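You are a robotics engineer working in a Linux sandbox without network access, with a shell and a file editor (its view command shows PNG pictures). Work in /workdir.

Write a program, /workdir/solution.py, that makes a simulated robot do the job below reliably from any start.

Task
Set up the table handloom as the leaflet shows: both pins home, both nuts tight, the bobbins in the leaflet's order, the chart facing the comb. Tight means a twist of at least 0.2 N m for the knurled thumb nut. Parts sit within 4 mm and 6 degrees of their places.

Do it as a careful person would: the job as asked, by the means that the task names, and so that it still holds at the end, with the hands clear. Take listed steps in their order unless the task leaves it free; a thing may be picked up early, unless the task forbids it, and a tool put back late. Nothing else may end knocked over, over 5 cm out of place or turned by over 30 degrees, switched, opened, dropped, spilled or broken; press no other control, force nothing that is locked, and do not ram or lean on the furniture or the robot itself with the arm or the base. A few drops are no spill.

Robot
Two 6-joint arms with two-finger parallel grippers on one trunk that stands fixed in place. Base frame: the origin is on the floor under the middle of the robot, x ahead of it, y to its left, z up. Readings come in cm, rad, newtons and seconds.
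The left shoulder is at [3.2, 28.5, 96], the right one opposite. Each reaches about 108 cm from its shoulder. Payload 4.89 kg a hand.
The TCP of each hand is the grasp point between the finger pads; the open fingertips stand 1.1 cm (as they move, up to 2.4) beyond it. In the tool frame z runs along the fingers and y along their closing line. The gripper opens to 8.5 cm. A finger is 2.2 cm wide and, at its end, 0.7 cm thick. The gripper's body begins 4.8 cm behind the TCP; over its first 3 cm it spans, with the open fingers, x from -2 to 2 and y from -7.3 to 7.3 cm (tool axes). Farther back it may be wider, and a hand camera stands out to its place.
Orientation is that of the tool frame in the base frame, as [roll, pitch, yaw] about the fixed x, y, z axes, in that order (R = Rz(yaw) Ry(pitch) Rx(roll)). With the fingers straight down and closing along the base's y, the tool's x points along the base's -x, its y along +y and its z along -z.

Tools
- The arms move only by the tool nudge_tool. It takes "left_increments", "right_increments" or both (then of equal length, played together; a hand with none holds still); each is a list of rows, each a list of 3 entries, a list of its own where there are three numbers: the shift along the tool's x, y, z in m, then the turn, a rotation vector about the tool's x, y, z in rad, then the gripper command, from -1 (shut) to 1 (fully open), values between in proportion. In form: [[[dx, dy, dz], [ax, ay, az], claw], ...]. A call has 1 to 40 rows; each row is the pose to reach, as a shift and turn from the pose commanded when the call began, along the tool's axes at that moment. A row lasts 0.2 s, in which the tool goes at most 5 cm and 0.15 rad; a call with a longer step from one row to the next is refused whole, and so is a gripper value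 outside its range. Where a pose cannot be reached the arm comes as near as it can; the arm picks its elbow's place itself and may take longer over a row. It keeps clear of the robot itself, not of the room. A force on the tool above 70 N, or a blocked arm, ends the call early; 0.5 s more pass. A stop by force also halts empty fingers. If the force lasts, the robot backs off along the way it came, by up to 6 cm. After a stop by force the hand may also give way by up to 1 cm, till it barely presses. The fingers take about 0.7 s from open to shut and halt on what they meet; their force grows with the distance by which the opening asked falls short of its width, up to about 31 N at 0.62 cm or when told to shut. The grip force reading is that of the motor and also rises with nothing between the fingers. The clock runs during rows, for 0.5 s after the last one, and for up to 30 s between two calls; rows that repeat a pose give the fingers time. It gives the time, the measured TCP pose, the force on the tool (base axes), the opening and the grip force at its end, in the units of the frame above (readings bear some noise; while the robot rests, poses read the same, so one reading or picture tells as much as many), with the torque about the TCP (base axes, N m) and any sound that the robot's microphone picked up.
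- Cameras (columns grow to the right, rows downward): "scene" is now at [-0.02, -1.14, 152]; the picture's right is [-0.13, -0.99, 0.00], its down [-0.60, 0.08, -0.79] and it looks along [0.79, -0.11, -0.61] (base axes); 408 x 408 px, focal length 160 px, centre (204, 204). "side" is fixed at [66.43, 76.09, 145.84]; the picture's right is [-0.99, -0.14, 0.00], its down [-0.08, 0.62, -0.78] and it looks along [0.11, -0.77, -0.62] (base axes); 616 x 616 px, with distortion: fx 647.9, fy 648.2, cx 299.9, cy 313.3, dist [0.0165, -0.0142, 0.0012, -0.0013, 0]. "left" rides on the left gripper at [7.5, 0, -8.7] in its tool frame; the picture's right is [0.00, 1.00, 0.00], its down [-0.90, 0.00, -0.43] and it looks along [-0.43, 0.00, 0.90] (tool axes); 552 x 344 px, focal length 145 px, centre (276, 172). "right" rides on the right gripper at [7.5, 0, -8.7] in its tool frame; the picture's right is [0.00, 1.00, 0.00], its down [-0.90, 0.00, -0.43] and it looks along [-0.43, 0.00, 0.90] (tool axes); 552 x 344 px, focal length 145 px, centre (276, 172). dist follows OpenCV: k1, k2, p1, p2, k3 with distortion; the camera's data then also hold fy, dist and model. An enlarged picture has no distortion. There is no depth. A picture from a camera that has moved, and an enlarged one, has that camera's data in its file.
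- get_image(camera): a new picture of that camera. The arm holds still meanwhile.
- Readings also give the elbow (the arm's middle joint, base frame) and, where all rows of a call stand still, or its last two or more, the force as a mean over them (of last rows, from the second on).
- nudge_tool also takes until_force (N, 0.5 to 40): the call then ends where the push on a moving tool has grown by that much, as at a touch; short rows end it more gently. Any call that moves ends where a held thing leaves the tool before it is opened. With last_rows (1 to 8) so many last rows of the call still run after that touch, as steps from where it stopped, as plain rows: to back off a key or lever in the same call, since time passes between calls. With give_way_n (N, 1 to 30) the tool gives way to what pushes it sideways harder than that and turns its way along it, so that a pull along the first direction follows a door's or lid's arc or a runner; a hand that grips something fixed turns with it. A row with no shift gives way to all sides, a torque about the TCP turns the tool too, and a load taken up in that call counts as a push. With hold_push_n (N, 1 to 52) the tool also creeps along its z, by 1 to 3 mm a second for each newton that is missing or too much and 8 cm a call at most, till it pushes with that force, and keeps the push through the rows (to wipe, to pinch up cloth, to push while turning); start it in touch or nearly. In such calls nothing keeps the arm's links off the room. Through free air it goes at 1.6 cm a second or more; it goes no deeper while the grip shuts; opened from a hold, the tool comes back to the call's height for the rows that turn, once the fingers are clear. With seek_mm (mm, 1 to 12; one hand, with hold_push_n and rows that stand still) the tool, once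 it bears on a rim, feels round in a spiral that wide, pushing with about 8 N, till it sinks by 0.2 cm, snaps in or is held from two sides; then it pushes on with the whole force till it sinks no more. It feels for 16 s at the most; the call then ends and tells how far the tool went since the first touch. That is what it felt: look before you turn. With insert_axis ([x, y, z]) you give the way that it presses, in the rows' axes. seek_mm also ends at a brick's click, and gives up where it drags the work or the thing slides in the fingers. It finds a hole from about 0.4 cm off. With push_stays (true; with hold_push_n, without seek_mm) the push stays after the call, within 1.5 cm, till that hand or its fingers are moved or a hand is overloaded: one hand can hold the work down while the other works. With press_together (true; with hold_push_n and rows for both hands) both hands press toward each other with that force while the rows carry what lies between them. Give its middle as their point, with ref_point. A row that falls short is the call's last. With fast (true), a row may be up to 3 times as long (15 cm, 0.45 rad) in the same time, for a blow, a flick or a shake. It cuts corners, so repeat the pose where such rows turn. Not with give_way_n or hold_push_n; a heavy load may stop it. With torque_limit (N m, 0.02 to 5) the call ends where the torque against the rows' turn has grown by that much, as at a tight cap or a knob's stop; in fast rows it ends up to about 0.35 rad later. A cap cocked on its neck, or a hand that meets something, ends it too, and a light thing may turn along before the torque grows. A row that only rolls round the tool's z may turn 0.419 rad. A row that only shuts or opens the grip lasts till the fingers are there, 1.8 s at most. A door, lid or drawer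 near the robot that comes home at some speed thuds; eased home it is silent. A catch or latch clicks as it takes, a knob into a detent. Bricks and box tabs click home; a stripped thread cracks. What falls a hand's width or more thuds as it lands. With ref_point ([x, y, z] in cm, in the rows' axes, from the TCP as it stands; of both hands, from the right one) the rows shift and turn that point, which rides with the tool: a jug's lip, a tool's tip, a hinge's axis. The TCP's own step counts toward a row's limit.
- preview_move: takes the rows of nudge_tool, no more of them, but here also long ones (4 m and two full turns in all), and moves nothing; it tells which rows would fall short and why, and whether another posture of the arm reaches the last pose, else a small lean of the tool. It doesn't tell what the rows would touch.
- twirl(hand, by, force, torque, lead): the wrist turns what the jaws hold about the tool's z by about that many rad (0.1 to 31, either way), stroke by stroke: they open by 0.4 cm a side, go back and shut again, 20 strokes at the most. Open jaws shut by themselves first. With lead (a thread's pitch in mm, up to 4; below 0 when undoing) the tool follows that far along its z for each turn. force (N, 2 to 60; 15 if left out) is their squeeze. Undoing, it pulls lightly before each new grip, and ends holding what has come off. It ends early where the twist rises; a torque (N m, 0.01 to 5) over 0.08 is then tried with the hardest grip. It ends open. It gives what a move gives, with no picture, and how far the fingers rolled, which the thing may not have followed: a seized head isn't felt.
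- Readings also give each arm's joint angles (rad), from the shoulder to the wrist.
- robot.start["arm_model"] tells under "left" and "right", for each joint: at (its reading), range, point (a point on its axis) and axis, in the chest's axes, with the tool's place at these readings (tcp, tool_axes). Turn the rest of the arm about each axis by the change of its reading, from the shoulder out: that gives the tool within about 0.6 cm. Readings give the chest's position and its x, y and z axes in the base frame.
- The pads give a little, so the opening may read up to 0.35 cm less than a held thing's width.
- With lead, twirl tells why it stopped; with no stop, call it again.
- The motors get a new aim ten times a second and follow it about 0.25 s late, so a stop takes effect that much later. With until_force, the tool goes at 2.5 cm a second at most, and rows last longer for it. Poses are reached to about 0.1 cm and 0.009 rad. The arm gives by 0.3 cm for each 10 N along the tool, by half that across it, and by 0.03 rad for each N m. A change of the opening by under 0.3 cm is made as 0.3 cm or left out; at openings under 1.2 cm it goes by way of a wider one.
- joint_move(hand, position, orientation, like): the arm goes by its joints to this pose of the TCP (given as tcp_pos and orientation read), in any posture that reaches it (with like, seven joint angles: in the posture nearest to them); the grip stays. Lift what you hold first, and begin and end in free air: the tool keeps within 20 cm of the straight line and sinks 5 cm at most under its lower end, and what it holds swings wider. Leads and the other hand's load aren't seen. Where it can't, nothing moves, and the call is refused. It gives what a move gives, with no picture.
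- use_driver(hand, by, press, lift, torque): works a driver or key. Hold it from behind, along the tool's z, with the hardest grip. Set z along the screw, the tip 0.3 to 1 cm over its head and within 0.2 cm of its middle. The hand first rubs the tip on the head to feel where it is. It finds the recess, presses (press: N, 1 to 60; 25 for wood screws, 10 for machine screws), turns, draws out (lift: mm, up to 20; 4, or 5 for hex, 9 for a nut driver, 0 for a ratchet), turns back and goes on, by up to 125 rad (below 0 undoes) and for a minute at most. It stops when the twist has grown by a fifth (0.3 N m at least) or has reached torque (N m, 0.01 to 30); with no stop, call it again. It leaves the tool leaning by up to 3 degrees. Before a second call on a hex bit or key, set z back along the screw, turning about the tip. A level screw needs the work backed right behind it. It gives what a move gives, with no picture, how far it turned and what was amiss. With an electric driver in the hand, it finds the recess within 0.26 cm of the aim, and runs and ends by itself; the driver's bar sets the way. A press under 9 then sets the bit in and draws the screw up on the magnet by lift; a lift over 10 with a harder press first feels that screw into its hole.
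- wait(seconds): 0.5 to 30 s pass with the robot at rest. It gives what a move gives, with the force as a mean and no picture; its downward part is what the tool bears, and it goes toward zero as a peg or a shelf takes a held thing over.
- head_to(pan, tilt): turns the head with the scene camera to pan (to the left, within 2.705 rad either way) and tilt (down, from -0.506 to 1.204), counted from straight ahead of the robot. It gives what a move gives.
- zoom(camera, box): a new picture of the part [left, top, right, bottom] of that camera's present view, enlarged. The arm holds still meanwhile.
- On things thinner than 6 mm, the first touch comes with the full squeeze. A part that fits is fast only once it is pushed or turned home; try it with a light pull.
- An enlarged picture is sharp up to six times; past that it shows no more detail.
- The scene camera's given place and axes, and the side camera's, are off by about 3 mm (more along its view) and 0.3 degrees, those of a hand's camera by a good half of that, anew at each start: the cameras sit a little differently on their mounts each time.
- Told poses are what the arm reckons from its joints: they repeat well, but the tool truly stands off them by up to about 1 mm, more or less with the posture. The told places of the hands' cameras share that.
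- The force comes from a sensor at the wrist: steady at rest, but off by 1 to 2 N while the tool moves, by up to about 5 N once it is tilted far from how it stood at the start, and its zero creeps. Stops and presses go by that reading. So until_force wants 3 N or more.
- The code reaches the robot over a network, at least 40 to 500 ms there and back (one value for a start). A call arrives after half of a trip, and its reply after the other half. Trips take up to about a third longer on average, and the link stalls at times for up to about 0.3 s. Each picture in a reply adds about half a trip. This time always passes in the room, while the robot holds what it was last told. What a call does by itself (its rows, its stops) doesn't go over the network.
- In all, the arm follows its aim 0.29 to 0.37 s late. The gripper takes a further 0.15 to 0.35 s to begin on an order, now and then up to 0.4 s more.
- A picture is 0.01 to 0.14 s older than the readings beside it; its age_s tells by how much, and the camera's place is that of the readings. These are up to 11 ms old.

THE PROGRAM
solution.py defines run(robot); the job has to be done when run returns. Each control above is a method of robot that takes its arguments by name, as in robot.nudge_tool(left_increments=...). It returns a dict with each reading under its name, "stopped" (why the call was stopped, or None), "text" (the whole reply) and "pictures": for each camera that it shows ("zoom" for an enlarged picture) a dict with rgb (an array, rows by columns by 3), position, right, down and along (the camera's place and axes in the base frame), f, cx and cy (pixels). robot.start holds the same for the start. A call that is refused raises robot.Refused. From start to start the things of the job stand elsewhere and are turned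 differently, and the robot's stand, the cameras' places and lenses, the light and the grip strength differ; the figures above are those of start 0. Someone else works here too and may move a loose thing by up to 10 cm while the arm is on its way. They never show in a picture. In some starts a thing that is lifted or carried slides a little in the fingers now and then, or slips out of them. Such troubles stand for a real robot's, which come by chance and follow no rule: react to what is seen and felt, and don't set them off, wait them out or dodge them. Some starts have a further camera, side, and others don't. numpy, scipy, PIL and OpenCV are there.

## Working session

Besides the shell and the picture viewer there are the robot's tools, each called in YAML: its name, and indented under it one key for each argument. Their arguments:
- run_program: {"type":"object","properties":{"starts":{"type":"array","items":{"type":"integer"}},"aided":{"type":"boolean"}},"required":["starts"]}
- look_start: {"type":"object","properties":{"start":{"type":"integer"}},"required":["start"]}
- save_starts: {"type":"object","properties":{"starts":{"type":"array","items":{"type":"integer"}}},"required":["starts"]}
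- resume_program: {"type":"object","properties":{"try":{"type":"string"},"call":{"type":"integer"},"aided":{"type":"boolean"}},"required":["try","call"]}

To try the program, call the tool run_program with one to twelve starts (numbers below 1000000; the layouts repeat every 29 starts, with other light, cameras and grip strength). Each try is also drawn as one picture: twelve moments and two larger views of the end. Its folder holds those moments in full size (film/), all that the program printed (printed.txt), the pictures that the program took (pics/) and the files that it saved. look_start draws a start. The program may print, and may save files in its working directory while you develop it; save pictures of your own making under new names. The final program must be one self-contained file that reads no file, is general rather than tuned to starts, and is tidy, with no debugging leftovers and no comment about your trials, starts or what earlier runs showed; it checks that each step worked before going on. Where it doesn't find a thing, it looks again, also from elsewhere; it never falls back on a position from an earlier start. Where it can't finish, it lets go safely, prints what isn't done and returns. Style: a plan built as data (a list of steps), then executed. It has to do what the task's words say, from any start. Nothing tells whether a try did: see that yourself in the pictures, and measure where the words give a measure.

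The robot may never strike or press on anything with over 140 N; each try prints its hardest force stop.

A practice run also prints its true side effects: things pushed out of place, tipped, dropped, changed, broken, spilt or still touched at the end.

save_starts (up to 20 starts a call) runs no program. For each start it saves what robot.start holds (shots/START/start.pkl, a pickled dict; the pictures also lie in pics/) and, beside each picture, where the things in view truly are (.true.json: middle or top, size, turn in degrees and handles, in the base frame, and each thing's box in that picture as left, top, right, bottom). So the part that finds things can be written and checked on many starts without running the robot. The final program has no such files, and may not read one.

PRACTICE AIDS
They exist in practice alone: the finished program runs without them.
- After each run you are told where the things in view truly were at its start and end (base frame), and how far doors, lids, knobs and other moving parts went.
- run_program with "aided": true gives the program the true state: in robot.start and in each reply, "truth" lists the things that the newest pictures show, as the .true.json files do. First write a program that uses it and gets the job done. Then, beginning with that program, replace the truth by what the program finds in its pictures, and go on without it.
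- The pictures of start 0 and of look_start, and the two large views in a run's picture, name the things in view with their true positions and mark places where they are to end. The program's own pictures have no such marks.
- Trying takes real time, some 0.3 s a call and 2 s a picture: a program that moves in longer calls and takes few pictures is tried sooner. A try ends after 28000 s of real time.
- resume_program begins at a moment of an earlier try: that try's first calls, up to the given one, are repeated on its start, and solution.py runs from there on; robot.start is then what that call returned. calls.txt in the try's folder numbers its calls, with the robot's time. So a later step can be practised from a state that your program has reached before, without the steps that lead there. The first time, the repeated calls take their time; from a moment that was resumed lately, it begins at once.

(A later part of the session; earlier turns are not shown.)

```bash
cd /workdir; ls; wc -l src/*.py dev/*.py; cat src/a_geometry.py src/b_parts.py
```

```text
bak
dev
old
pics
runs
shots
solution.py
src
start0
v
   204 src/a_geometry.py
   242 src/b_parts.py
   301 src/c_vision.py
   135 src/d_arm.py
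   223 src/e_bench.py
   221 src/f_survey.py
   244 src/g_handling.py
   198 src/h_seats.py
   121 src/i_plan.py
    50 dev/base.py
     6 dev/build.py
    12 dev/collect1.py
    22 dev/collect2.py
    14 dev/d2.py
    18 dev/d3.py
    23 dev/d4.py
   104 dev/debug.py
    51 dev/dry.py
    21 dev/exp1.py
    18 dev/exp2.py
    16 dev/exp3.py
    27 dev/fake.py
    68 dev/full.py
    41 dev/geo.py
    25 dev/h1.py
    16 dev/h2.py
    43 dev/lib.py
    17 dev/mont.py
    29 dev/probe2.py
    40 dev/probe_lib.py
    12 dev/r1.py
    26 dev/s1.py
     8 dev/s2.py
     6 dev/s3.py
     7 dev/s4.py
     9 dev/s5.py
    32 dev/stub0.py
     2 dev/sub.py
    11 dev/summ.py
    16 dev/t1.py
    31 dev/t2.py
    13 dev/t3.py
    52 dev/t4.py
     9 dev/t5.py
    18 dev/t6.py
    23 dev/t7.py
     7 dev/t8.py
    14 dev/t9.py
     2 dev/upto.py
    28 dev/v.py
    13 dev/x.py
  2889 total
import functools
import heapq
import itertools
import math
from collections import Counter, namedtuple

import cv2
import numpy as np
from scipy.optimize import linear_sum_assignment
from scipy.spatial import ConvexHull
from scipy.spatial.transform import Rotation

X, Y, Z = np.eye(3)


class Trouble(Exception):
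    """Something did not go as planned; the step may be tried again."""


# ---------------------------------------------------------------- rigid motions (cm, degrees)

def rigid(place=(0, 0, 0), axes=np.eye(3)):
    pose = np.eye(4)
    pose[:3, :3], pose[:3, 3] = axes, place
    return pose


def shift(x=0.0, y=0.0, z=0.0):
    return rigid((x, y, z))


def turn(axis, degrees):
    return rigid(axes=Rotation.from_rotvec(unit(axis) * math.radians(degrees)).as_matrix())


def unit(vector):
    return vector / np.maximum(np.linalg.norm(vector, axis=-1, keepdims=True), 1e-12)


def inverse(pose):
    return rigid(-pose[:3, :3].T @ pose[:3, 3], pose[:3, :3].T)


def carry(pose, points):
    return np.asarray(points, float) @ pose[:3, :3].T + pose[:3, 3]


def from_twist(twist):
    return rigid(twist[:3], Rotation.from_rotvec(twist[3:]).as_matrix())


def to_twist(pose):
    return np.r_[pose[:3, 3], Rotation.from_matrix(pose[:3, :3]).as_rotvec()]


def blend(first, second, share):
    return first @ from_twist(share * to_twist(inverse(first) @ second))


def swing(start, end):
    """The least turn that takes one direction to another."""
    return turn(np.cross(start, end) + 1e-9 * crosswise(unit(start))[0], angle_between(start, end))


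def gap_between(first, second):
    """Distance (cm) and angle (degrees) between two poses."""
    twist = to_twist(inverse(first) @ second)
    return np.linalg.norm(twist[:3]), math.degrees(np.linalg.norm(twist[3:]))


def angle_between(first, second):
    return math.degrees(math.acos(np.clip(unit(first) @ unit(second), -1, 1)))


def heading(vector):
    return math.degrees(math.atan2(vector[1], vector[0]))


def crosswise(axis):
    """Two unit vectors square to the axis and to each other."""
    first = unit(np.cross(axis, np.where(np.abs(axis[..., :1]) < 0.8, X, Y)))
    return first, np.cross(axis, first)


# ---------------------------------------------------------------- shapes

class Shape:
    """A rigid thing made of convex pieces, with the edges that a camera can see on it."""

    def __init__(self, spacing=0.3):
        self.spacing = spacing
        self.pieces, self.skin = [], []
        self.creases, self.lines, self.rings = [], [], []

    def along(self, start, end):
        count = max(1, round(np.linalg.norm(end - start) / self.spacing))
        return start + np.outer((np.arange(count) + 0.5) / count, end - start)

    def solid(self, corners, edged=True):
        hull = ConvexHull(corners)
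        self.pieces.append(np.unique(hull.equations.round(5), axis=0))
        self.skin += [hull.points, hull.points.mean(0)]
        for face, others in enumerate(hull.neighbors):
            for other in others[others > face]:
                flatness = hull.equations[face, :3] @ hull.equations[other, :3]
                start, end = hull.points[np.intersect1d(hull.simplices[face], hull.simplices[other])]
                if flatness < 0.999:
                    self.skin.append(self.along(start, end)[1::2])
                if edged and flatness < 0.94:
                    self.creases += [np.r_[point, unit(end - start)] for point in self.along(start, end)]
        return self

    def box(self, xs, ys, zs, edged=True):
        return self.solid(list(itertools.product(xs, ys, zs)), edged)

    def slab(self, xs, outline, edged=True):
        """An outline in y and z, drawn out along x."""
        return self.solid([(x, y, z) for x in xs for y, z in outline], edged)

    def line(self, start, end):
        start, end = np.array([start, end], float)
        self.lines += [np.r_[point, unit(end - start)] for point in self.along(start, end)]

    def loop(self, corners):
        for start, end in itertools.pairwise(corners + corners[:1]):
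            self.line(start, end)
        return self

    def circle(self, middle, axis, radius, store=None):
        first, second = crosswise(axis)
        count = max(10, round(2 * math.pi * radius / self.spacing))
        for angle in np.arange(count) * 2 * math.pi / count:
            out = first * math.cos(angle) + second * math.sin(angle)
            (self.lines if store is None else store).append(np.r_[middle + radius * out, np.cross(axis, out)])
        return self

    def round(self, origin, axis, profile, rims=()):
        """A turned piece; the profile lists (place along the axis, radius), rims picks its sharp rows."""
        first, second = crosswise(axis)
        spokes = [first * math.cos(a) + second * math.sin(a) for a in np.arange(12) * math.pi / 6]
        self.solid([origin + at * axis + radius * spoke for at, radius in profile for spoke in spokes], False)
        for start, end in itertools.pairwise(np.array(profile, float)):
            if end[0] - start[0] > 0.25:
                slope = (end[1] - start[1]) / (end[0] - start[0])
                self.rings += [np.r_[origin + at * axis, axis, radius, slope] for at, radius in self.along(start, end)]
        for row in rims:
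            self.circle(origin + profile[row][0] * axis, axis, profile[row][1], self.creases)
        return self

    def finish(self):
        faces = max(len(piece) for piece in self.pieces)
        self.planes = np.array([np.pad(piece, ((0, faces - len(piece)), (0, 0)), 'edge') for piece in self.pieces])
        self.skin = np.vstack(self.skin)
        self.low, self.high = self.skin.min(0), self.skin.max(0)
        self.middle = (self.low + self.high) / 2
        self.reach = np.linalg.norm(self.skin - self.middle, axis=1).max()
        creases = np.reshape(self.creases, (-1, 6))
        first, second = crosswise(creases[:, 3:])
        buried = sum(self.clearance(creases[:, :3] + 0.06 * (first * math.cos(a) + second * math.sin(a))) < 0
                     for a in (np.arange(16) + 0.5) * math.pi / 8)
        self.edges = np.vstack([creases[(buried < 8) | ((buried > 8) & (buried < 15))], np.reshape(self.lines, (-1, 6))])
        self.rings = np.reshape(self.rings, (-1, 8))
        return self

    def clearance(self, points):
        """About how far each point lies outside the shape; below zero inside it."""
        return (self.planes[..., :3] @ points.T + self.planes[..., 3:]).max(1).min(0)

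    def room(self, other, pose, enough):
        """The room, up to enough, between the shape and another that stands at this pose in its frame."""
        middle = carry(pose, other.middle)
        if np.linalg.norm(middle - np.clip(middle, self.low, self.high)) > other.reach + enough:
            return enough
        for body, points in ((self, carry(pose, other.skin)), (other, carry(inverse(pose), self.skin))):
            near = points[((points > body.low - enough) & (points < body.high + enough)).all(1)]
            enough = min(enough, body.clearance(near).min(initial=enough))
        return enough

    def hides(self, points, eye):
        """Which points the shape covers for an eye, all in the shape's own frame."""
        rays = eye - points
        nearest = np.clip(((self.middle - points) * rays).sum(1) / (rays ** 2).sum(1), 0, 1)
        near = np.linalg.norm(points + nearest[:, None] * rays - self.middle, axis=1) < self.reach
        height = self.planes[..., :3] @ points[near].T + self.planes[..., 3:] + 0.015
        rate = self.planes[..., :3] @ rays[near].T + 1e-9
        crossing = -height / rate
        enter, leave = np.where(rate < 0, crossing, 0).max(1), np.where(rate > 0, crossing, 1).min(1)
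        near[near] = (np.maximum(enter, 0) < np.minimum(leave, 1)).any(0)
        return near

    def outline(self, eye):
        """Points and directions of the edges and the round silhouettes seen from the eye."""
        middle, axis, radius, slope = np.split(self.rings, [3, 6, 7], axis=1)
        height = ((eye - middle) * axis).sum(1, keepdims=True)
        across = eye - middle - height * axis
        cosine = (radius + slope * height) / np.linalg.norm(across, axis=1, keepdims=True)
        sine = np.sqrt(np.clip(1 - cosine ** 2, 0, 1))
        found = [self.edges]
        for side in (-1, 1):
            out = cosine * unit(across) + side * sine * np.cross(axis, unit(across))
            found.append(np.hstack([middle + radius * out, unit(axis + slope * out)])[sine[:, 0] > 0.3])
        found = np.vstack(found)
        found = found[~self.hides(found[:, :3], eye)]
        return found[:, :3], found[:, 3:]


# ---------------------------------------------------------------- the kit
# Loom frame: origin under the middle of the base, x to the weaver's right, y to the back, z up.

POST_X, PLATE_TOP, SOCKET_TOP, SOCKET_FACE, SLOT_TOP, PIN_Z = 10.5, 1.8, 5.2, 2.58, 3.0, 3.38
COMB_Y, CHART_Y = -5.69, 5.69
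POST_LENGTH, STUD_LENGTH, HOOK_Y, HOOK_SEATS = 20.0, 2.2, 2.08, (6.2, 11.6, 16.6)
PIN_HEAD, PIN_SHANK = 2.4, 5.6
RAIL_THICKNESS, PEG_LENGTH, PEG_XS = 1.2, 2.4, (-7.5, -4.5, -1.5, 1.5, 4.5, 7.5)
NUT_RADIUS, NUT_HEIGHT, BOBBIN_RADIUS, BOBBIN_HEIGHT = 1.3, 1.8, 1.2, 3.6
SQUARE = ((-1, -1), (1, -1), (1, 1), (-1, 1))


def add_pocket(shape, x, y, inner, wall, foot, top):
    """Four walls round an opening whose mouth is chamfered."""
    outer = np.add(inner, wall)
    for side in (-1, 1):
        cuts = [[(side * near, foot), (side * far, foot), (side * far, top), (side * (near + 0.22), top),
                 (side * near, top - 0.25)] for near, far in zip(inner, outer)]
        shape.solid([(x + a, y + b, z) for a, z in cuts[0] for b in (-outer[1], outer[1])], False)
        shape.solid([(x + a, y + b, z) for b, z in cuts[1] for a in (-inner[0], inner[0])], False)
    for half, z in ((outer, top), (outer, foot), (inner, top - 0.25)):
        shape.loop([(x + a * half[0], y + b * half[1], z) for a, b in SQUARE])
    for a, b in SQUARE:
        shape.line((x + a * outer[0], y + b * outer[1], foot), (x + a * outer[0], y + b * outer[1], top))


def base_shape():
    shape = Shape(0.4).box((-13.43, 13.43), (-7.14, 7.14), (0.05, PLATE_TOP - 0.05))
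    for x in (-POST_X, POST_X):
        add_pocket(shape, x, 0, (0.82, 1.52), 1.0, PLATE_TOP - 0.05, SOCKET_TOP)
        for y in (-2.53, 2.53):
            shape.loop([(x + a * 0.46, y, PIN_Z + b * 0.46) for a, b in SQUARE])
    add_pocket(shape, 0, COMB_Y, (1.87, 0.37), 0.5, PLATE_TOP - 0.05, SLOT_TOP)
    add_pocket(shape, 0, CHART_Y, (4.1, 0.26), 0.5, PLATE_TOP - 0.05, SLOT_TOP)
    return shape.finish()


def upright_shape():
    shape = Shape(0.4).box((-0.79, 0.79), (-1.49, 1.49), (0, POST_LENGTH))
    bracket = ((1.49, -1.4), (3.3, -0.6), (3.3, 0), (1.49, 0))
    lip = ((2.66, 0), (3.3, 0), (3.3, 1.3), (3.0, 1.3), (2.66, 0.9))
    for side, z in [(-1, seat) for seat in HOOK_SEATS] + [(1, HOOK_SEATS[1])]:
        for outline in (bracket, lip):
            shape.slab((-0.79, 0.79), [(side * y, z + up) for y, up in outline])
    return shape.round(POST_LENGTH * Z, Z, [(0, 0.29), (STUD_LENGTH - 0.1, 0.29), (STUD_LENGTH, 0.2)], [2]).finish()


def pin_shape():
    """The pin points along y; its origin is in the middle of the head's shoulder."""
    shape = Shape(0.2).box((-0.77, 0.77), (-PIN_HEAD, 0), (-0.77, 0.77))
    sections = ((0, 0.41), (PIN_SHANK - 0.2, 0.41), (PIN_SHANK, 0.22))
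    return shape.solid([(a * half, y, b * half) for y, half in sections for a, b in SQUARE]).finish()


def comb_shape():
    shape = Shape(0.2).box((-1.8, 1.8), (-0.3, 0.3), (0, 3.2))
    return shape.round(0 * Z, Z, [(3.2, 0.6), (4.1, 0.8), (7.75, 0.8), (8.35, 0.5)], [3]).finish()


def chart_shape():
    """The printed face looks along -y."""
    shape = Shape(0.3).box((-3.98, 3.98), (-0.2, 0.2), (0, 10))
    for wide, high in ((3.5, 3.93), (2.47, 2.92)):
        shape.loop([(a * wide, -0.2, 5.63 + b * high) for a, b in SQUARE])
    return shape.loop([(0.93 * (a + b), -0.2, 5.63 + 0.93 * (a - b)) for a, b in SQUARE]).finish()


def spindle(shape):
    return shape.round(0 * X, X, [(-11.9, 0.42), (-11.8, 0.5), (11.8, 0.5), (11.9, 0.42)], [0, 3])


def beam_shape():
    profile = [(-9.55, 0.9), (-9.32, 1.125), (9.32, 1.125), (9.55, 0.9)]
    return spindle(Shape(0.3)).round(0 * X, X, profile, [0, 3]).finish()


def rod_shape():
    shape = spindle(Shape(0.3))
    for start in (-9.55, 9.0):
        shape.round(0 * X, X, [(start, 0.9), (start + 0.55, 0.9)], [0, 1])
    return shape.finish()


def rail_shape():
    shape = Shape(0.3).box((-POST_X, POST_X), (-1.27, 1.27), (0, RAIL_THICKNESS))
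    for x in (-POST_X, POST_X):
        shape.round(x * X, Z, [(0, 1.55), (RAIL_THICKNESS, 1.55)], [0, 1])
        shape.circle(x * X + RAIL_THICKNESS * Z, Z, 0.36)
    for x in PEG_XS:
        shape.round(x * X + RAIL_THICKNESS * Z, Z, [(0, 0.3), (PEG_LENGTH - 0.35, 0.3), (PEG_LENGTH, 0.15)], [2])
    return shape.finish()


def nut_shape():
    return Shape(0.15).round(0 * Z, Z, [(0, NUT_RADIUS), (NUT_HEIGHT, NUT_RADIUS)], [0, 1]).finish()


def bobbin_shape():
    shape = Shape(0.2).round(0 * Z, Z, [(0, BOBBIN_RADIUS), (BOBBIN_HEIGHT, BOBBIN_RADIUS)], [0, 1])
    return shape.circle(BOBBIN_HEIGHT * Z, Z, 0.48).circle(0 * Z, Z, 0.48).finish()


TRAY_FLOOR, TRAY_RIM, RACK_TOP = 0.6, 1.4, 1.6


def tray(xs, ys):
    shape = Shape(0.6).box(xs, ys, (0, TRAY_FLOOR), False)
    for side, inward in ((0, 0.5), (1, -0.5)):
        shape.box((xs[side], xs[side] + inward), ys, (0, TRAY_RIM), False)
        shape.box(xs, (ys[side], ys[side] + inward), (0, TRAY_RIM), False)
        for z in (0.1, TRAY_RIM):
            shape.line((xs[side], ys[0] + 2, z), (xs[side], ys[1] - 2, z))
            shape.line((xs[0] + 2, ys[side], z), (xs[1] - 2, ys[side], z))
    return shape


POCKETS = (('upright', 4.5, 16.23), ('upright', -8.5, 16.23), ('comb', 7.5, 7.73), ('chart', -6.03, 7.73))


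def holder_tray_shape():
    """The tray of the small parts, with pockets for those that stand on end."""
    shape = tray((-13.4, 13.45), (-10.3, 20.55))
    sizes = {'upright': ((0.85, 1.55), 0.95, 2), 'comb': ((1.87, 0.37), 0.5, 1.2), 'chart': ((4.1, 0.26), 0.5, 1.2)}
    for name, x, y in POCKETS:
        inner, wall, height = sizes[name]
        add_pocket(shape, x, y, inner, wall, TRAY_FLOOR, TRAY_FLOOR + height)
    return shape.finish()


def rack_tray_shape():
    """The tray of the long parts, which lie along y between the lugs of two bars."""
    shape = tray((-15, 11.95), (-15.35, 15.35))
    for y in (-6, 6):
        shape.box((-13.5, 10.5), (y - 0.5, y + 0.5), (TRAY_FLOOR, RACK_TOP))
        shape.box((-6.6, 9.5), (y - 0.45, y + 0.45), (RACK_TOP + 0.1, RACK_TOP + 0.6), False)
    return shape.finish()


def on_sheet(x, y):
    """A point of the leaflet's leaning sheet, from the middle of its lower edge."""
    return (x, 0.5 * y, 0.7 + 0.866 * y)


def on_plan(x, y):
    """Where a point of the loom is drawn in the leaflet's view from above."""
    return on_sheet(15.15 + x / 3, 4.5 + y / 3)


def leaflet_shape():
    shape = Shape(1.2).slab((-21, 21), [on_sheet(0, 0)[1:], on_sheet(0, 29.7)[1:], (18, 0), (0, 0)], False)
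    shape.loop([on_sheet(21 * a, 14.85 * (1 + b)) for a, b in SQUARE])
    shape.spacing = 0.3
    return shape.loop([on_plan(13.43 * a, 7.2 * b) for a, b in SQUARE]).finish()


# ---------------------------------------------------------------- kinds of things: how they lie and can be held
# Twins are the turns that leave a thing as it was; tugs are grips that will do to slide it, but not to lift it.

WIDEST = 8.5
Grip = namedtuple('Grip', 'pose width cost press', defaults=[0.0])
Kind = namedtuple('Kind', 'name shape twins keys grips rests tugs', defaults=[()])


def fingertip(gap):
    """How far the fingertips stand beyond the TCP."""
    return math.sqrt(5.715 ** 2 - (gap / 2 - 0.49) ** 2) - 3.3


def grips_at(point, closing, width, cost=0.0, depths=(1.0, 0.5), leans=range(0, 360, 15)):
    """Tool poses that shut on a point of a part, from all round the closing line and to several depths."""
    found = []
    for across, lean, (rank, depth) in itertools.product((closing, -closing), leans, enumerate(depths)):
        ahead = carry(turn(closing, lean), X if closing[2] else -Z)
        axes = np.column_stack([np.cross(across, ahead), across, ahead])
        found.append(Grip(rigid(point, axes) @ shift(z=depth - fingertip(width)), width, cost + 0.3 * rank))
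    return found


def spins(axis, step):
    return [turn(axis, angle) for angle in range(0, 360, step)]


def spindle_kind(name, shape, width, depths, tugs=()):
    twins = [end @ spin for end in spins(Z, 180) for spin in spins(X, 15)]
    grips = [grip for x in (0, 3.2, 6.5) for grip in grips_at(x * X, Y, width, x / 8, depths, (0, -20, 20, -40, 40))]
    return Kind(name, shape, twins, [-11.9 * X, 11.9 * X], grips, [np.eye(4)],
                [*grips_at(10.9 * X, Y, 1.0, 0, (0.6, 0.3, 0.15), (0,)), *tugs])


def rail_grips(x):
    """Across the head rail's width; for a rail that has rolled over, across its corners or by an edge."""
    middle, cost, tilts = np.array([x, 0, RAIL_THICKNESS / 2]), x / 6, (0, -20, 20)
    grips = grips_at(middle, Y, 2.54, cost, (1.2, 0.8, 0.4), tilts + (-40, 40, 160, 180, 200))
    for roll in (-25, 25):
        grips += [grip._replace(pose=shift(*middle) @ turn(X, roll) @ grip.pose)
                  for grip in grips_at(0 * X, Y, 2.7, cost + 2, (0.7, 0.4), np.add(tilts, 180))]
    for roll in (-90, 90):
        grips += [grip._replace(pose=shift(*middle) @ turn(X, roll) @ grip.pose)
                  for grip in grips_at(0.95 * Z, Y, RAIL_THICKNESS, cost + 1, (0.5,), tilts)]
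    return grips


SHALLOW = (0.1, -0.25)
UPRIGHT = Kind('upright', upright_shape(), [np.eye(4)], [0 * Z, POST_LENGTH * Z, 3 * Y],
               grips_at(17.4 * Z, X, 1.6) + grips_at(18.4 * Z, X, 1.6, 0.6) + grips_at(14 * Z, X, 1.6, 1)
               + grips_at(19.2 * Z, Y, 3, 1.5) + grips_at(14.05 * Z, Y, 3, 1.5) + grips_at(8.85 * Z, Y, 3, 2)
               + grips_at(14.05 * Z, Y, 3, 3, SHALLOW),
               [np.eye(4), turn(Y, 90), turn(Y, -90)])
PIN = Kind('pin', pin_shape(), spins(Y, 90), [-PIN_HEAD * Y, PIN_SHANK * Y],
           grips_at(-1.45 * Y, X, 1.6, depths=(0.6, 0.3, 0), leans=np.arange(-60, 61, 7.5))
           + [grip for y in (1.5, 3, 4.5) for grip in grips_at(y * Y, X, 0.82, 3 + y / 5, (0.4, 0.15), (0,))]
           + grips_at(1.6 * Y, Y, PIN_HEAD + PIN_SHANK, 5, (0.4, 0.15), (0, -15, 15)), [np.eye(4)])
COMB = Kind('comb', comb_shape(), spins(Z, 180), [-1.8 * X, 1.8 * X, 8 * Z],
            grips_at(5.8 * Z, X, 1.6) + grips_at(5.8 * Z, Y, 1.6, 0.2) + grips_at(6.8 * Z, X, 1.6, 0.6)
            + grips_at(6 * Z, X, 1.6, 2, SHALLOW),
            [np.eye(4), turn(X, 90)])
CHART = Kind('chart', chart_shape(), [np.eye(4)], [-4 * X, 4 * X, 10 * Z],
             [grip for x in (0, -2.6, 2.6) for grip in grips_at((x, 0, 8.4), Y, 0.4, abs(x) / 8, (2, 1.2, 0.5))]
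             + grips_at(8.6 * Z, X, 7.96, 5, (1.0,)) + grips_at(4.5 * Z, X, 7.96, 6, (0.5, 0.09), (-90, 90)),
             [np.eye(4), turn(X, 90), turn(X, -90)])
BEAM = spindle_kind('beam', beam_shape(), 2.2, (1.3, 0.8, 0.5))
ROD = spindle_kind('rod', rod_shape(), 1.0, (1.1, 0.75, 0.5, 0.3),
                   [grip._replace(press=0.25) for grip in grips_at((9.275, 0, 0.9), X, 0.55, 1, (0.28,), (0,))])
RAIL = Kind('head rail', rail_shape(), spins(Z, 180), [-POST_X * X, POST_X * X, 3 * Z],
            [grip for x in (0, 3, 6) for grip in rail_grips(x)], [turn(X, roll) for roll in (0, 90, 120, 150, 180)],
            grips_at((1.5, 0, 2.6), Y, 0.6, leans=(0, -20, 20)))
NUT = Kind('nut', nut_shape(), spins(Z, 15), [0 * Z, NUT_HEIGHT * Z],
           grips_at(0.9 * Z, Y, 2.6, depths=(0.5, 0.2, -0.1)), [np.eye(4), turn(X, 90)])
BOBBIN = Kind('bobbin', bobbin_shape(), spins(Z, 15), [0 * Z, BOBBIN_HEIGHT * Z],
              grips_at(2.2 * Z, Y, 2.4, depths=(1.4, 0.9, 0.5, 0.2)), [np.eye(4), turn(X, 90)])
BASE, HOLDER, RACK, LEAFLET = (
    Kind(name, shape, [np.eye(4)], [shape.low, shape.high], [], [np.eye(4)], tugs) for name, shape, tugs in (
        ('base', base_shape(), grips_at((0, COMB_Y, 2.5), X, 4.74, depths=(0.3, -0.1), leans=range(-60, 61, 20))),
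        ('tray', holder_tray_shape(), []), ('rack', rack_tray_shape(), []), ('leaflet', leaflet_shape(), [])))


def misplacement(kind, pose, goal):
    """How far a thing's ends lie from where they belong, whichever way round it lies."""
    keys = np.column_stack([kind.keys, np.ones(len(kind.keys))]).T
    return np.linalg.norm((pose @ np.array(kind.twins) - goal) @ keys, axis=1).max(1).min()
```

```bash
cd /workdir; cat src/g_handling.py
```

```text
# ---------------------------------------------------------------- taking, regrasping and leaving parts

def resting(bench, part, opening=OPENING):
    return Stop(bench, part, part.pose, part.way_in, opening)


def holds(arms, grips):
    return list(itertools.product(arms, grips))


def let_go(arm):
    """Opens the fingers and draws the hand back; the part is then taken to stay where it is."""
    part, arm.load = arm.load, None
    if part:
        part.put(part.pose, astray(part.kind))
    arm.set_gap(max(arm.gap, arm.grasp) + OPENING)
    arm.move([arm.pose @ BACK_OFF, stand_off(arm, arm.pose)], pace=1.5)


def close_in(bench, arm, grip, source):
    """Looks at the part from near by, then shuts the fingers on it; gives its pose between them."""
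    part, expected = source.part, source.part.pose
    hold = inverse(source.pose) @ source.best(arm, grip)[1] @ grip.pose
    bench.tried.append(expected @ hold)
    bench.travel(arm, stand_off(arm, expected @ hold))
    arm.set_gap(grip.width + source.opening)
    adjust([part], [part], bench.look(arm, [extent(part, 1.5)]), bench.things)
    if part.support < DOUBTFUL or misplacement(part.kind, part.pose, expected) > 1.5:
        raise Trouble(f'the {part.name} is not where it was')
    tool, arm.grasp = part.pose @ hold, grip.width
    arm.move([tool @ BACK_OFF])
    arm.move([tool @ shift(z=grip.press)], pace=0.5, until_force=5)
    if gap_between(arm.pose, tool)[0] > 0.3 + grip.press:
        arm.move([tool @ BACK_OFF, stand_off(arm, tool)], pace=1.5)
        raise Trouble(f'the fingers met something on the way to the {part.name}')
    miss = to_twist(inverse(arm.pose) @ tool) * (1, 0, 1, 0, 1, 0)
    arm.set_gap(0)
    if abs(arm.gap - grip.width) > 0.35 or arm.gap < 0.4 * grip.width:
        let_go(arm)
        raise Trouble(f'the fingers missed the {part.name}')
    return arm.pose @ from_twist(miss) @ inverse(grip.pose)


def take_over(arm, part, pose):
    part.put(pose, ROLLED if part.kind is COMB else IN_HAND, arm.hand, carry(inverse(pose) @ arm.pose, 1.5 * Z))
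    arm.load, arm.grasp = part, arm.gap


def find_in_hand(bench, arm, views, thorough=False):
    """Fits the held part anew, for it may have slid down between the fingers or, after a knock, tipped there."""
    part, pinch = arm.load, arm.pose @ shift(z=1.5)
    before, spread = part.pose, np.maximum(SLID, ROLLED if part.kind is COMB else IN_HAND)
    pads = carry(arm.pose, [(x, 0, fingertip(arm.gap) - z) for x in (-1, 0, 1) for z in (0.1, 1, 2, 3)])
    adjust([part], [part], views, bench.things)
    thorough = thorough or part.support < CERTAIN
    found = [(part.support + 0.04, part.support, part.pose)]
    tips = (-12, -6, 0, 6, 12) if thorough and part.shape.reach > 3 else [0]
    for drop, tip in itertools.product(np.arange(-0.7 * thorough, 3.6, 0.7), tips):
        pose = pinch @ shift(*-drop * pinch[2, :3] * (1, 0, 1)) @ turn(Y, tip) @ inverse(pinch) @ before
        if part.shape.clearance(carry(inverse(pose), pads)).min() < 0.1:
            part.put(pose, spread, arm.hand, part.pivot)
            adjust([part], [part], views, bench.things, (0.4, 0.2, 0.08, 0.04))
            found.append((part.support, part.support, part.pose))
    _, part.support, pose = max(found, key=lambda entry: entry[0])
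    take_over(arm, part, pose)


def pick(bench, arm, grip, source):
    """Takes the part and lifts it clear: farther if it has slid, and not at all if the fingers have lost their place."""
    part = source.part
    bench.park(bench.other(arm))
    take_over(arm, part, close_in(bench, arm, grip, source))
    tool, part.origin, part.elusive = arm.pose, part.pose, False
    arm.move([shift(*offset) @ tool for offset in source.way[::-1]], pace=1.0)
    if arm.gap < arm.grasp - 0.4:
        arm.move([shift(*offset) @ tool for offset in [*source.way[1:], 0 * Z]], pace=0.5, until_force=4)
        let_go(arm)
        part.put(part.origin, astray(part.kind))
        raise Trouble(f'the {part.name} slid through the fingers')
    bench.tried.pop()
    if np.ptp(carry(part.pose, part.shape.skin)[:, 2]) > 3:
        region, expected = np.vstack([extent(part, 1), extent(part, 1) - 2.5 * Z]), part.middle
        find_in_hand(bench, arm, bench.look(arm, [region]) + bench.watch(arm, region))
        if (sag := expected[2] - part.middle[2]) > 0.4:
            arm.move([shift(z=sag) @ arm.pose], pace=1.0)


def table_area(bench):
    """The half planes that bound the stretch of table on which the base, the trays and the leaflet stand."""
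    return ConvexHull(np.vstack([extent(thing, 0)[:, :2] for thing in bench.things if thing.kind in FIXTURES])).equations


def room_for(bench, part, pose, enough):
    others = [(thing.shape, thing.pose) for thing in bench.things if part not in thing.chain()]
    return bench.room([(part.shape, pose)], others, enough)


def has_room(bench, part, pose, margin):
    """Whether the part would stand well on the table in this pose, and clear of all else."""
    foot = carry(pose, part.shape.skin)[:, :2]
    return (np.c_[foot, np.ones(len(foot))] @ table_area(bench).T).max() < 0.5 and room_for(bench, part, pose, margin) >= margin


def fits_in_tray(bench, part, pose):
    """Whether the part would lie on the floor of the small parts' tray in this pose, and clear of all else."""
    def is_within(tray):
        foot = carry(inverse(tray.pose) @ pose, part.shape.skin)[:, :2]
        return (foot > tray.shape.low[:2] + 1.5).all() and (foot < tray.shape.high[:2] - 1.5).all()

    return any(map(is_within, bench.all(HOLDER))) and room_for(bench, part, shift(z=1.05) @ pose, 1) >= 1


def free_spots(bench, part):
    """Stops at which the part can be laid on the table or in the tray, those near the middle first."""
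    places = sorted(itertools.product(range(58, 104, 3), range(-36, 37, 3)), key=lambda at: math.dist(at, (70, 0)))
    steady = part.kind.rests[1:] if part.kind in (COMB, CHART) else part.kind.rests
    for (x, y), pose in itertools.product(places, ways_to_lie(part.kind, steady, range(0, 360, 45), 1.0)):
        pose = shift(x, y, TABLE_TOP) @ pose
        if fits_in_tray(bench, part, shift(z=TRAY_FLOOR) @ pose):
            yield Stop(bench, part, shift(z=TRAY_FLOOR) @ pose)
        elif has_room(bench, part, pose, 2.0):
            yield Stop(bench, part, pose)


def take_up(bench, part, goal=None):
    """Picks the part up, if any grip gets at it: best so that it can go on to the goal, or else be stood on the table.

    Gives the hold if that serves at the goal."""
    sources, part.elusive = [resting(bench, part, opening) for opening in (OPENING, SNUG)], True
    onwards = [[goal]] * bool(goal) + [list(itertools.islice(free_spots(bench, part), 1)), []]
    for onward, source in itertools.product(onwards, sources):
        if hold := best_hold(holds(bench.arms, part.kind.grips), [source] + onward):
            pick(bench, *hold, source)
            return hold if goal in onward else None
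    return None


def slide(bench, part, pose):
    """Draws a part along the table to a pose near by; tells whether a hand could get at it to do so."""
    source = Stop(bench, part, part.pose, ())
    if hold := best_hold(holds(bench.arms, part.kind.tugs), [source, Stop(bench, part, pose, ())]):
        arm = hold[0]
        bench.park(bench.other(arm))
        close_in(bench, *hold, source)
        arm.move([pose @ inverse(part.pose) @ arm.pose], pace=0.5, until_force=15)
        part.put(pose, STANDING if part.kind is BASE else ON_TABLE)
        let_go(arm)
        adjust([part], [part], bench.look(arm, [extent(part, 0.5)]), bench.things, COARSE)
        if part.support < SURE:
            raise Trouble(f'the {part.name} did not follow')
    return bool(hold)


def work_free(bench, part):
    """Slides a part away from what it lies against, to where the fingers get at it."""
    poses = [shift(*carry(spin, reach * X)) @ part.pose for reach in (2.5, 4) for spin in spins(Z, 30)]
    least = room_for(bench, part, part.pose, 0) - 0.1
    for pose in sorted(poses if part.kind.tugs else [], key=lambda pose: -room_for(bench, part, shift(z=1) @ pose, 2)):
        if (all(room_for(bench, part, blend(part.pose, pose, share), 0) > least for share in (0.3, 0.6, 1))
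                and best_hold(holds(bench.arms, part.kind.grips), [Stop(bench, part, pose)])):
            return slide(bench, part, pose)
    return False


def set_down(bench, arm, spot):
    """Lowers the held part at a stop till it bears and lets it go, unless it is caught on the way; tells which."""
    part, pose = arm.load, spot.best(arm, arm.grip)[1]
    tool = pose @ arm.grip.pose
    bench.park(bench.other(arm))
    bench.travel(arm, shift(*spot.way[0]) @ tool)
    arm.move([shift(*offset) @ tool for offset in [*spot.way[1:], -0.15 * Z]], pace=0.5, until_force=4)
    if gap_between(arm.pose, tool)[0] > 0.8:
        arm.move([shift(*spot.way[0]) @ tool], pace=1.0)
        return False
    let_go(arm)
    part.put(pose, astray(part.kind))
    part.way_in = spot.way
    return True


def lay_down(bench, arm, goal=None, back=False):
    """Puts the held part back if so told, or else on a free spot: one from which it can be taken to the goal, if any."""
    def serves(spot):
        return not goal or best_hold(holds(bench.arms, part.kind.grips), [goal, spot])

    part = arm.load
    spots = itertools.chain([Stop(bench, part, part.origin, part.way_in)] * back, itertools.islice(free_spots(bench, part), 300))
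    spots = itertools.islice((spot for spot in spots if spot.best(arm, arm.grip)[0] < math.inf), 40)
    return any(set_down(bench, arm, spot) for spot in itertools.islice(filter(serves, spots), 3))


def hand_over(bench, giver, goal):
    """Passes the held part to the other hand, if that can take it in a grip that serves at the goal."""
    part, taker = giver.load, bench.other(giver)
    for lean, yaw, roll in itertools.product((60, 90, 30), (-60, -90), (0, 90, -90, 180)):
        tool = shift(64, 0, TABLE_TOP + 26) @ tool_axes(yaw * giver.side, lean) @ turn(Z, roll)
        if giver.posture(tool) and giver.posture(stand_off(giver, tool)) and bench.route(giver, tool, 1.8):
            offer = Stop(bench, part, tool @ part.local, (), blockers=giver.limbs(tool) + giver.limbs(tool, giver.gap + OPENING))
            if hold := best_hold(holds([taker], part.kind.grips), [goal, offer]):
                bench.travel(giver, tool)
                pose = close_in(bench, *hold, offer)
                giver.load = None
                take_over(taker, part, pose)
                let_go(giver)
                return hold
    return None


def make_room(bench, part):
    """Lays aside the nearest loose part that hems this one in."""
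    def distance(other):
        return bench.room([(part.shape, part.pose)], [(other.shape, other.pose)], 5)

    neighbours = [other for kind in (BOBBIN, NUT, PIN, BEAM, ROD, RAIL) for other in bench.spare(kind) if other is not part]
    for other in sorted((other for other in neighbours if distance(other) < 5), key=distance):
        take_up(bench, other)
        if arm := bench.holder(other):
            return lay_down(bench, arm)
    return None


def free_hands(bench, keep=None):
    for arm in bench.arms:
        if arm.load not in (None, keep) and not lay_down(bench, arm, back=True):
            raise Trouble(f'there is no room to lay the {arm.load.name} down')


def fetch(bench, part, goal):
    """Gets the part into a hand that can take it to the goal; gives that hand and the pose that the part will have."""
    free_hands(bench, part)
    for _ in range(12):
        if not (arm := bench.holder(part)):
            hold = take_up(bench, part, goal)
            if not (bench.holder(part) or work_free(bench, part) or make_room(bench, part)):
                raise Trouble(f'no grip gets at the {part.name}')
        elif goal.best(arm, arm.grip)[0] < math.inf:
            hold = (arm, arm.grip)
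        elif not (hold := None if lay_down(bench, arm, goal) else hand_over(bench, arm, goal)) and arm.load:
            lay_down(bench, arm)
        if hold:
            return hold[0], goal.best(*hold)[1]
    raise Trouble(f'no grip takes the {part.name} to its seat')
```

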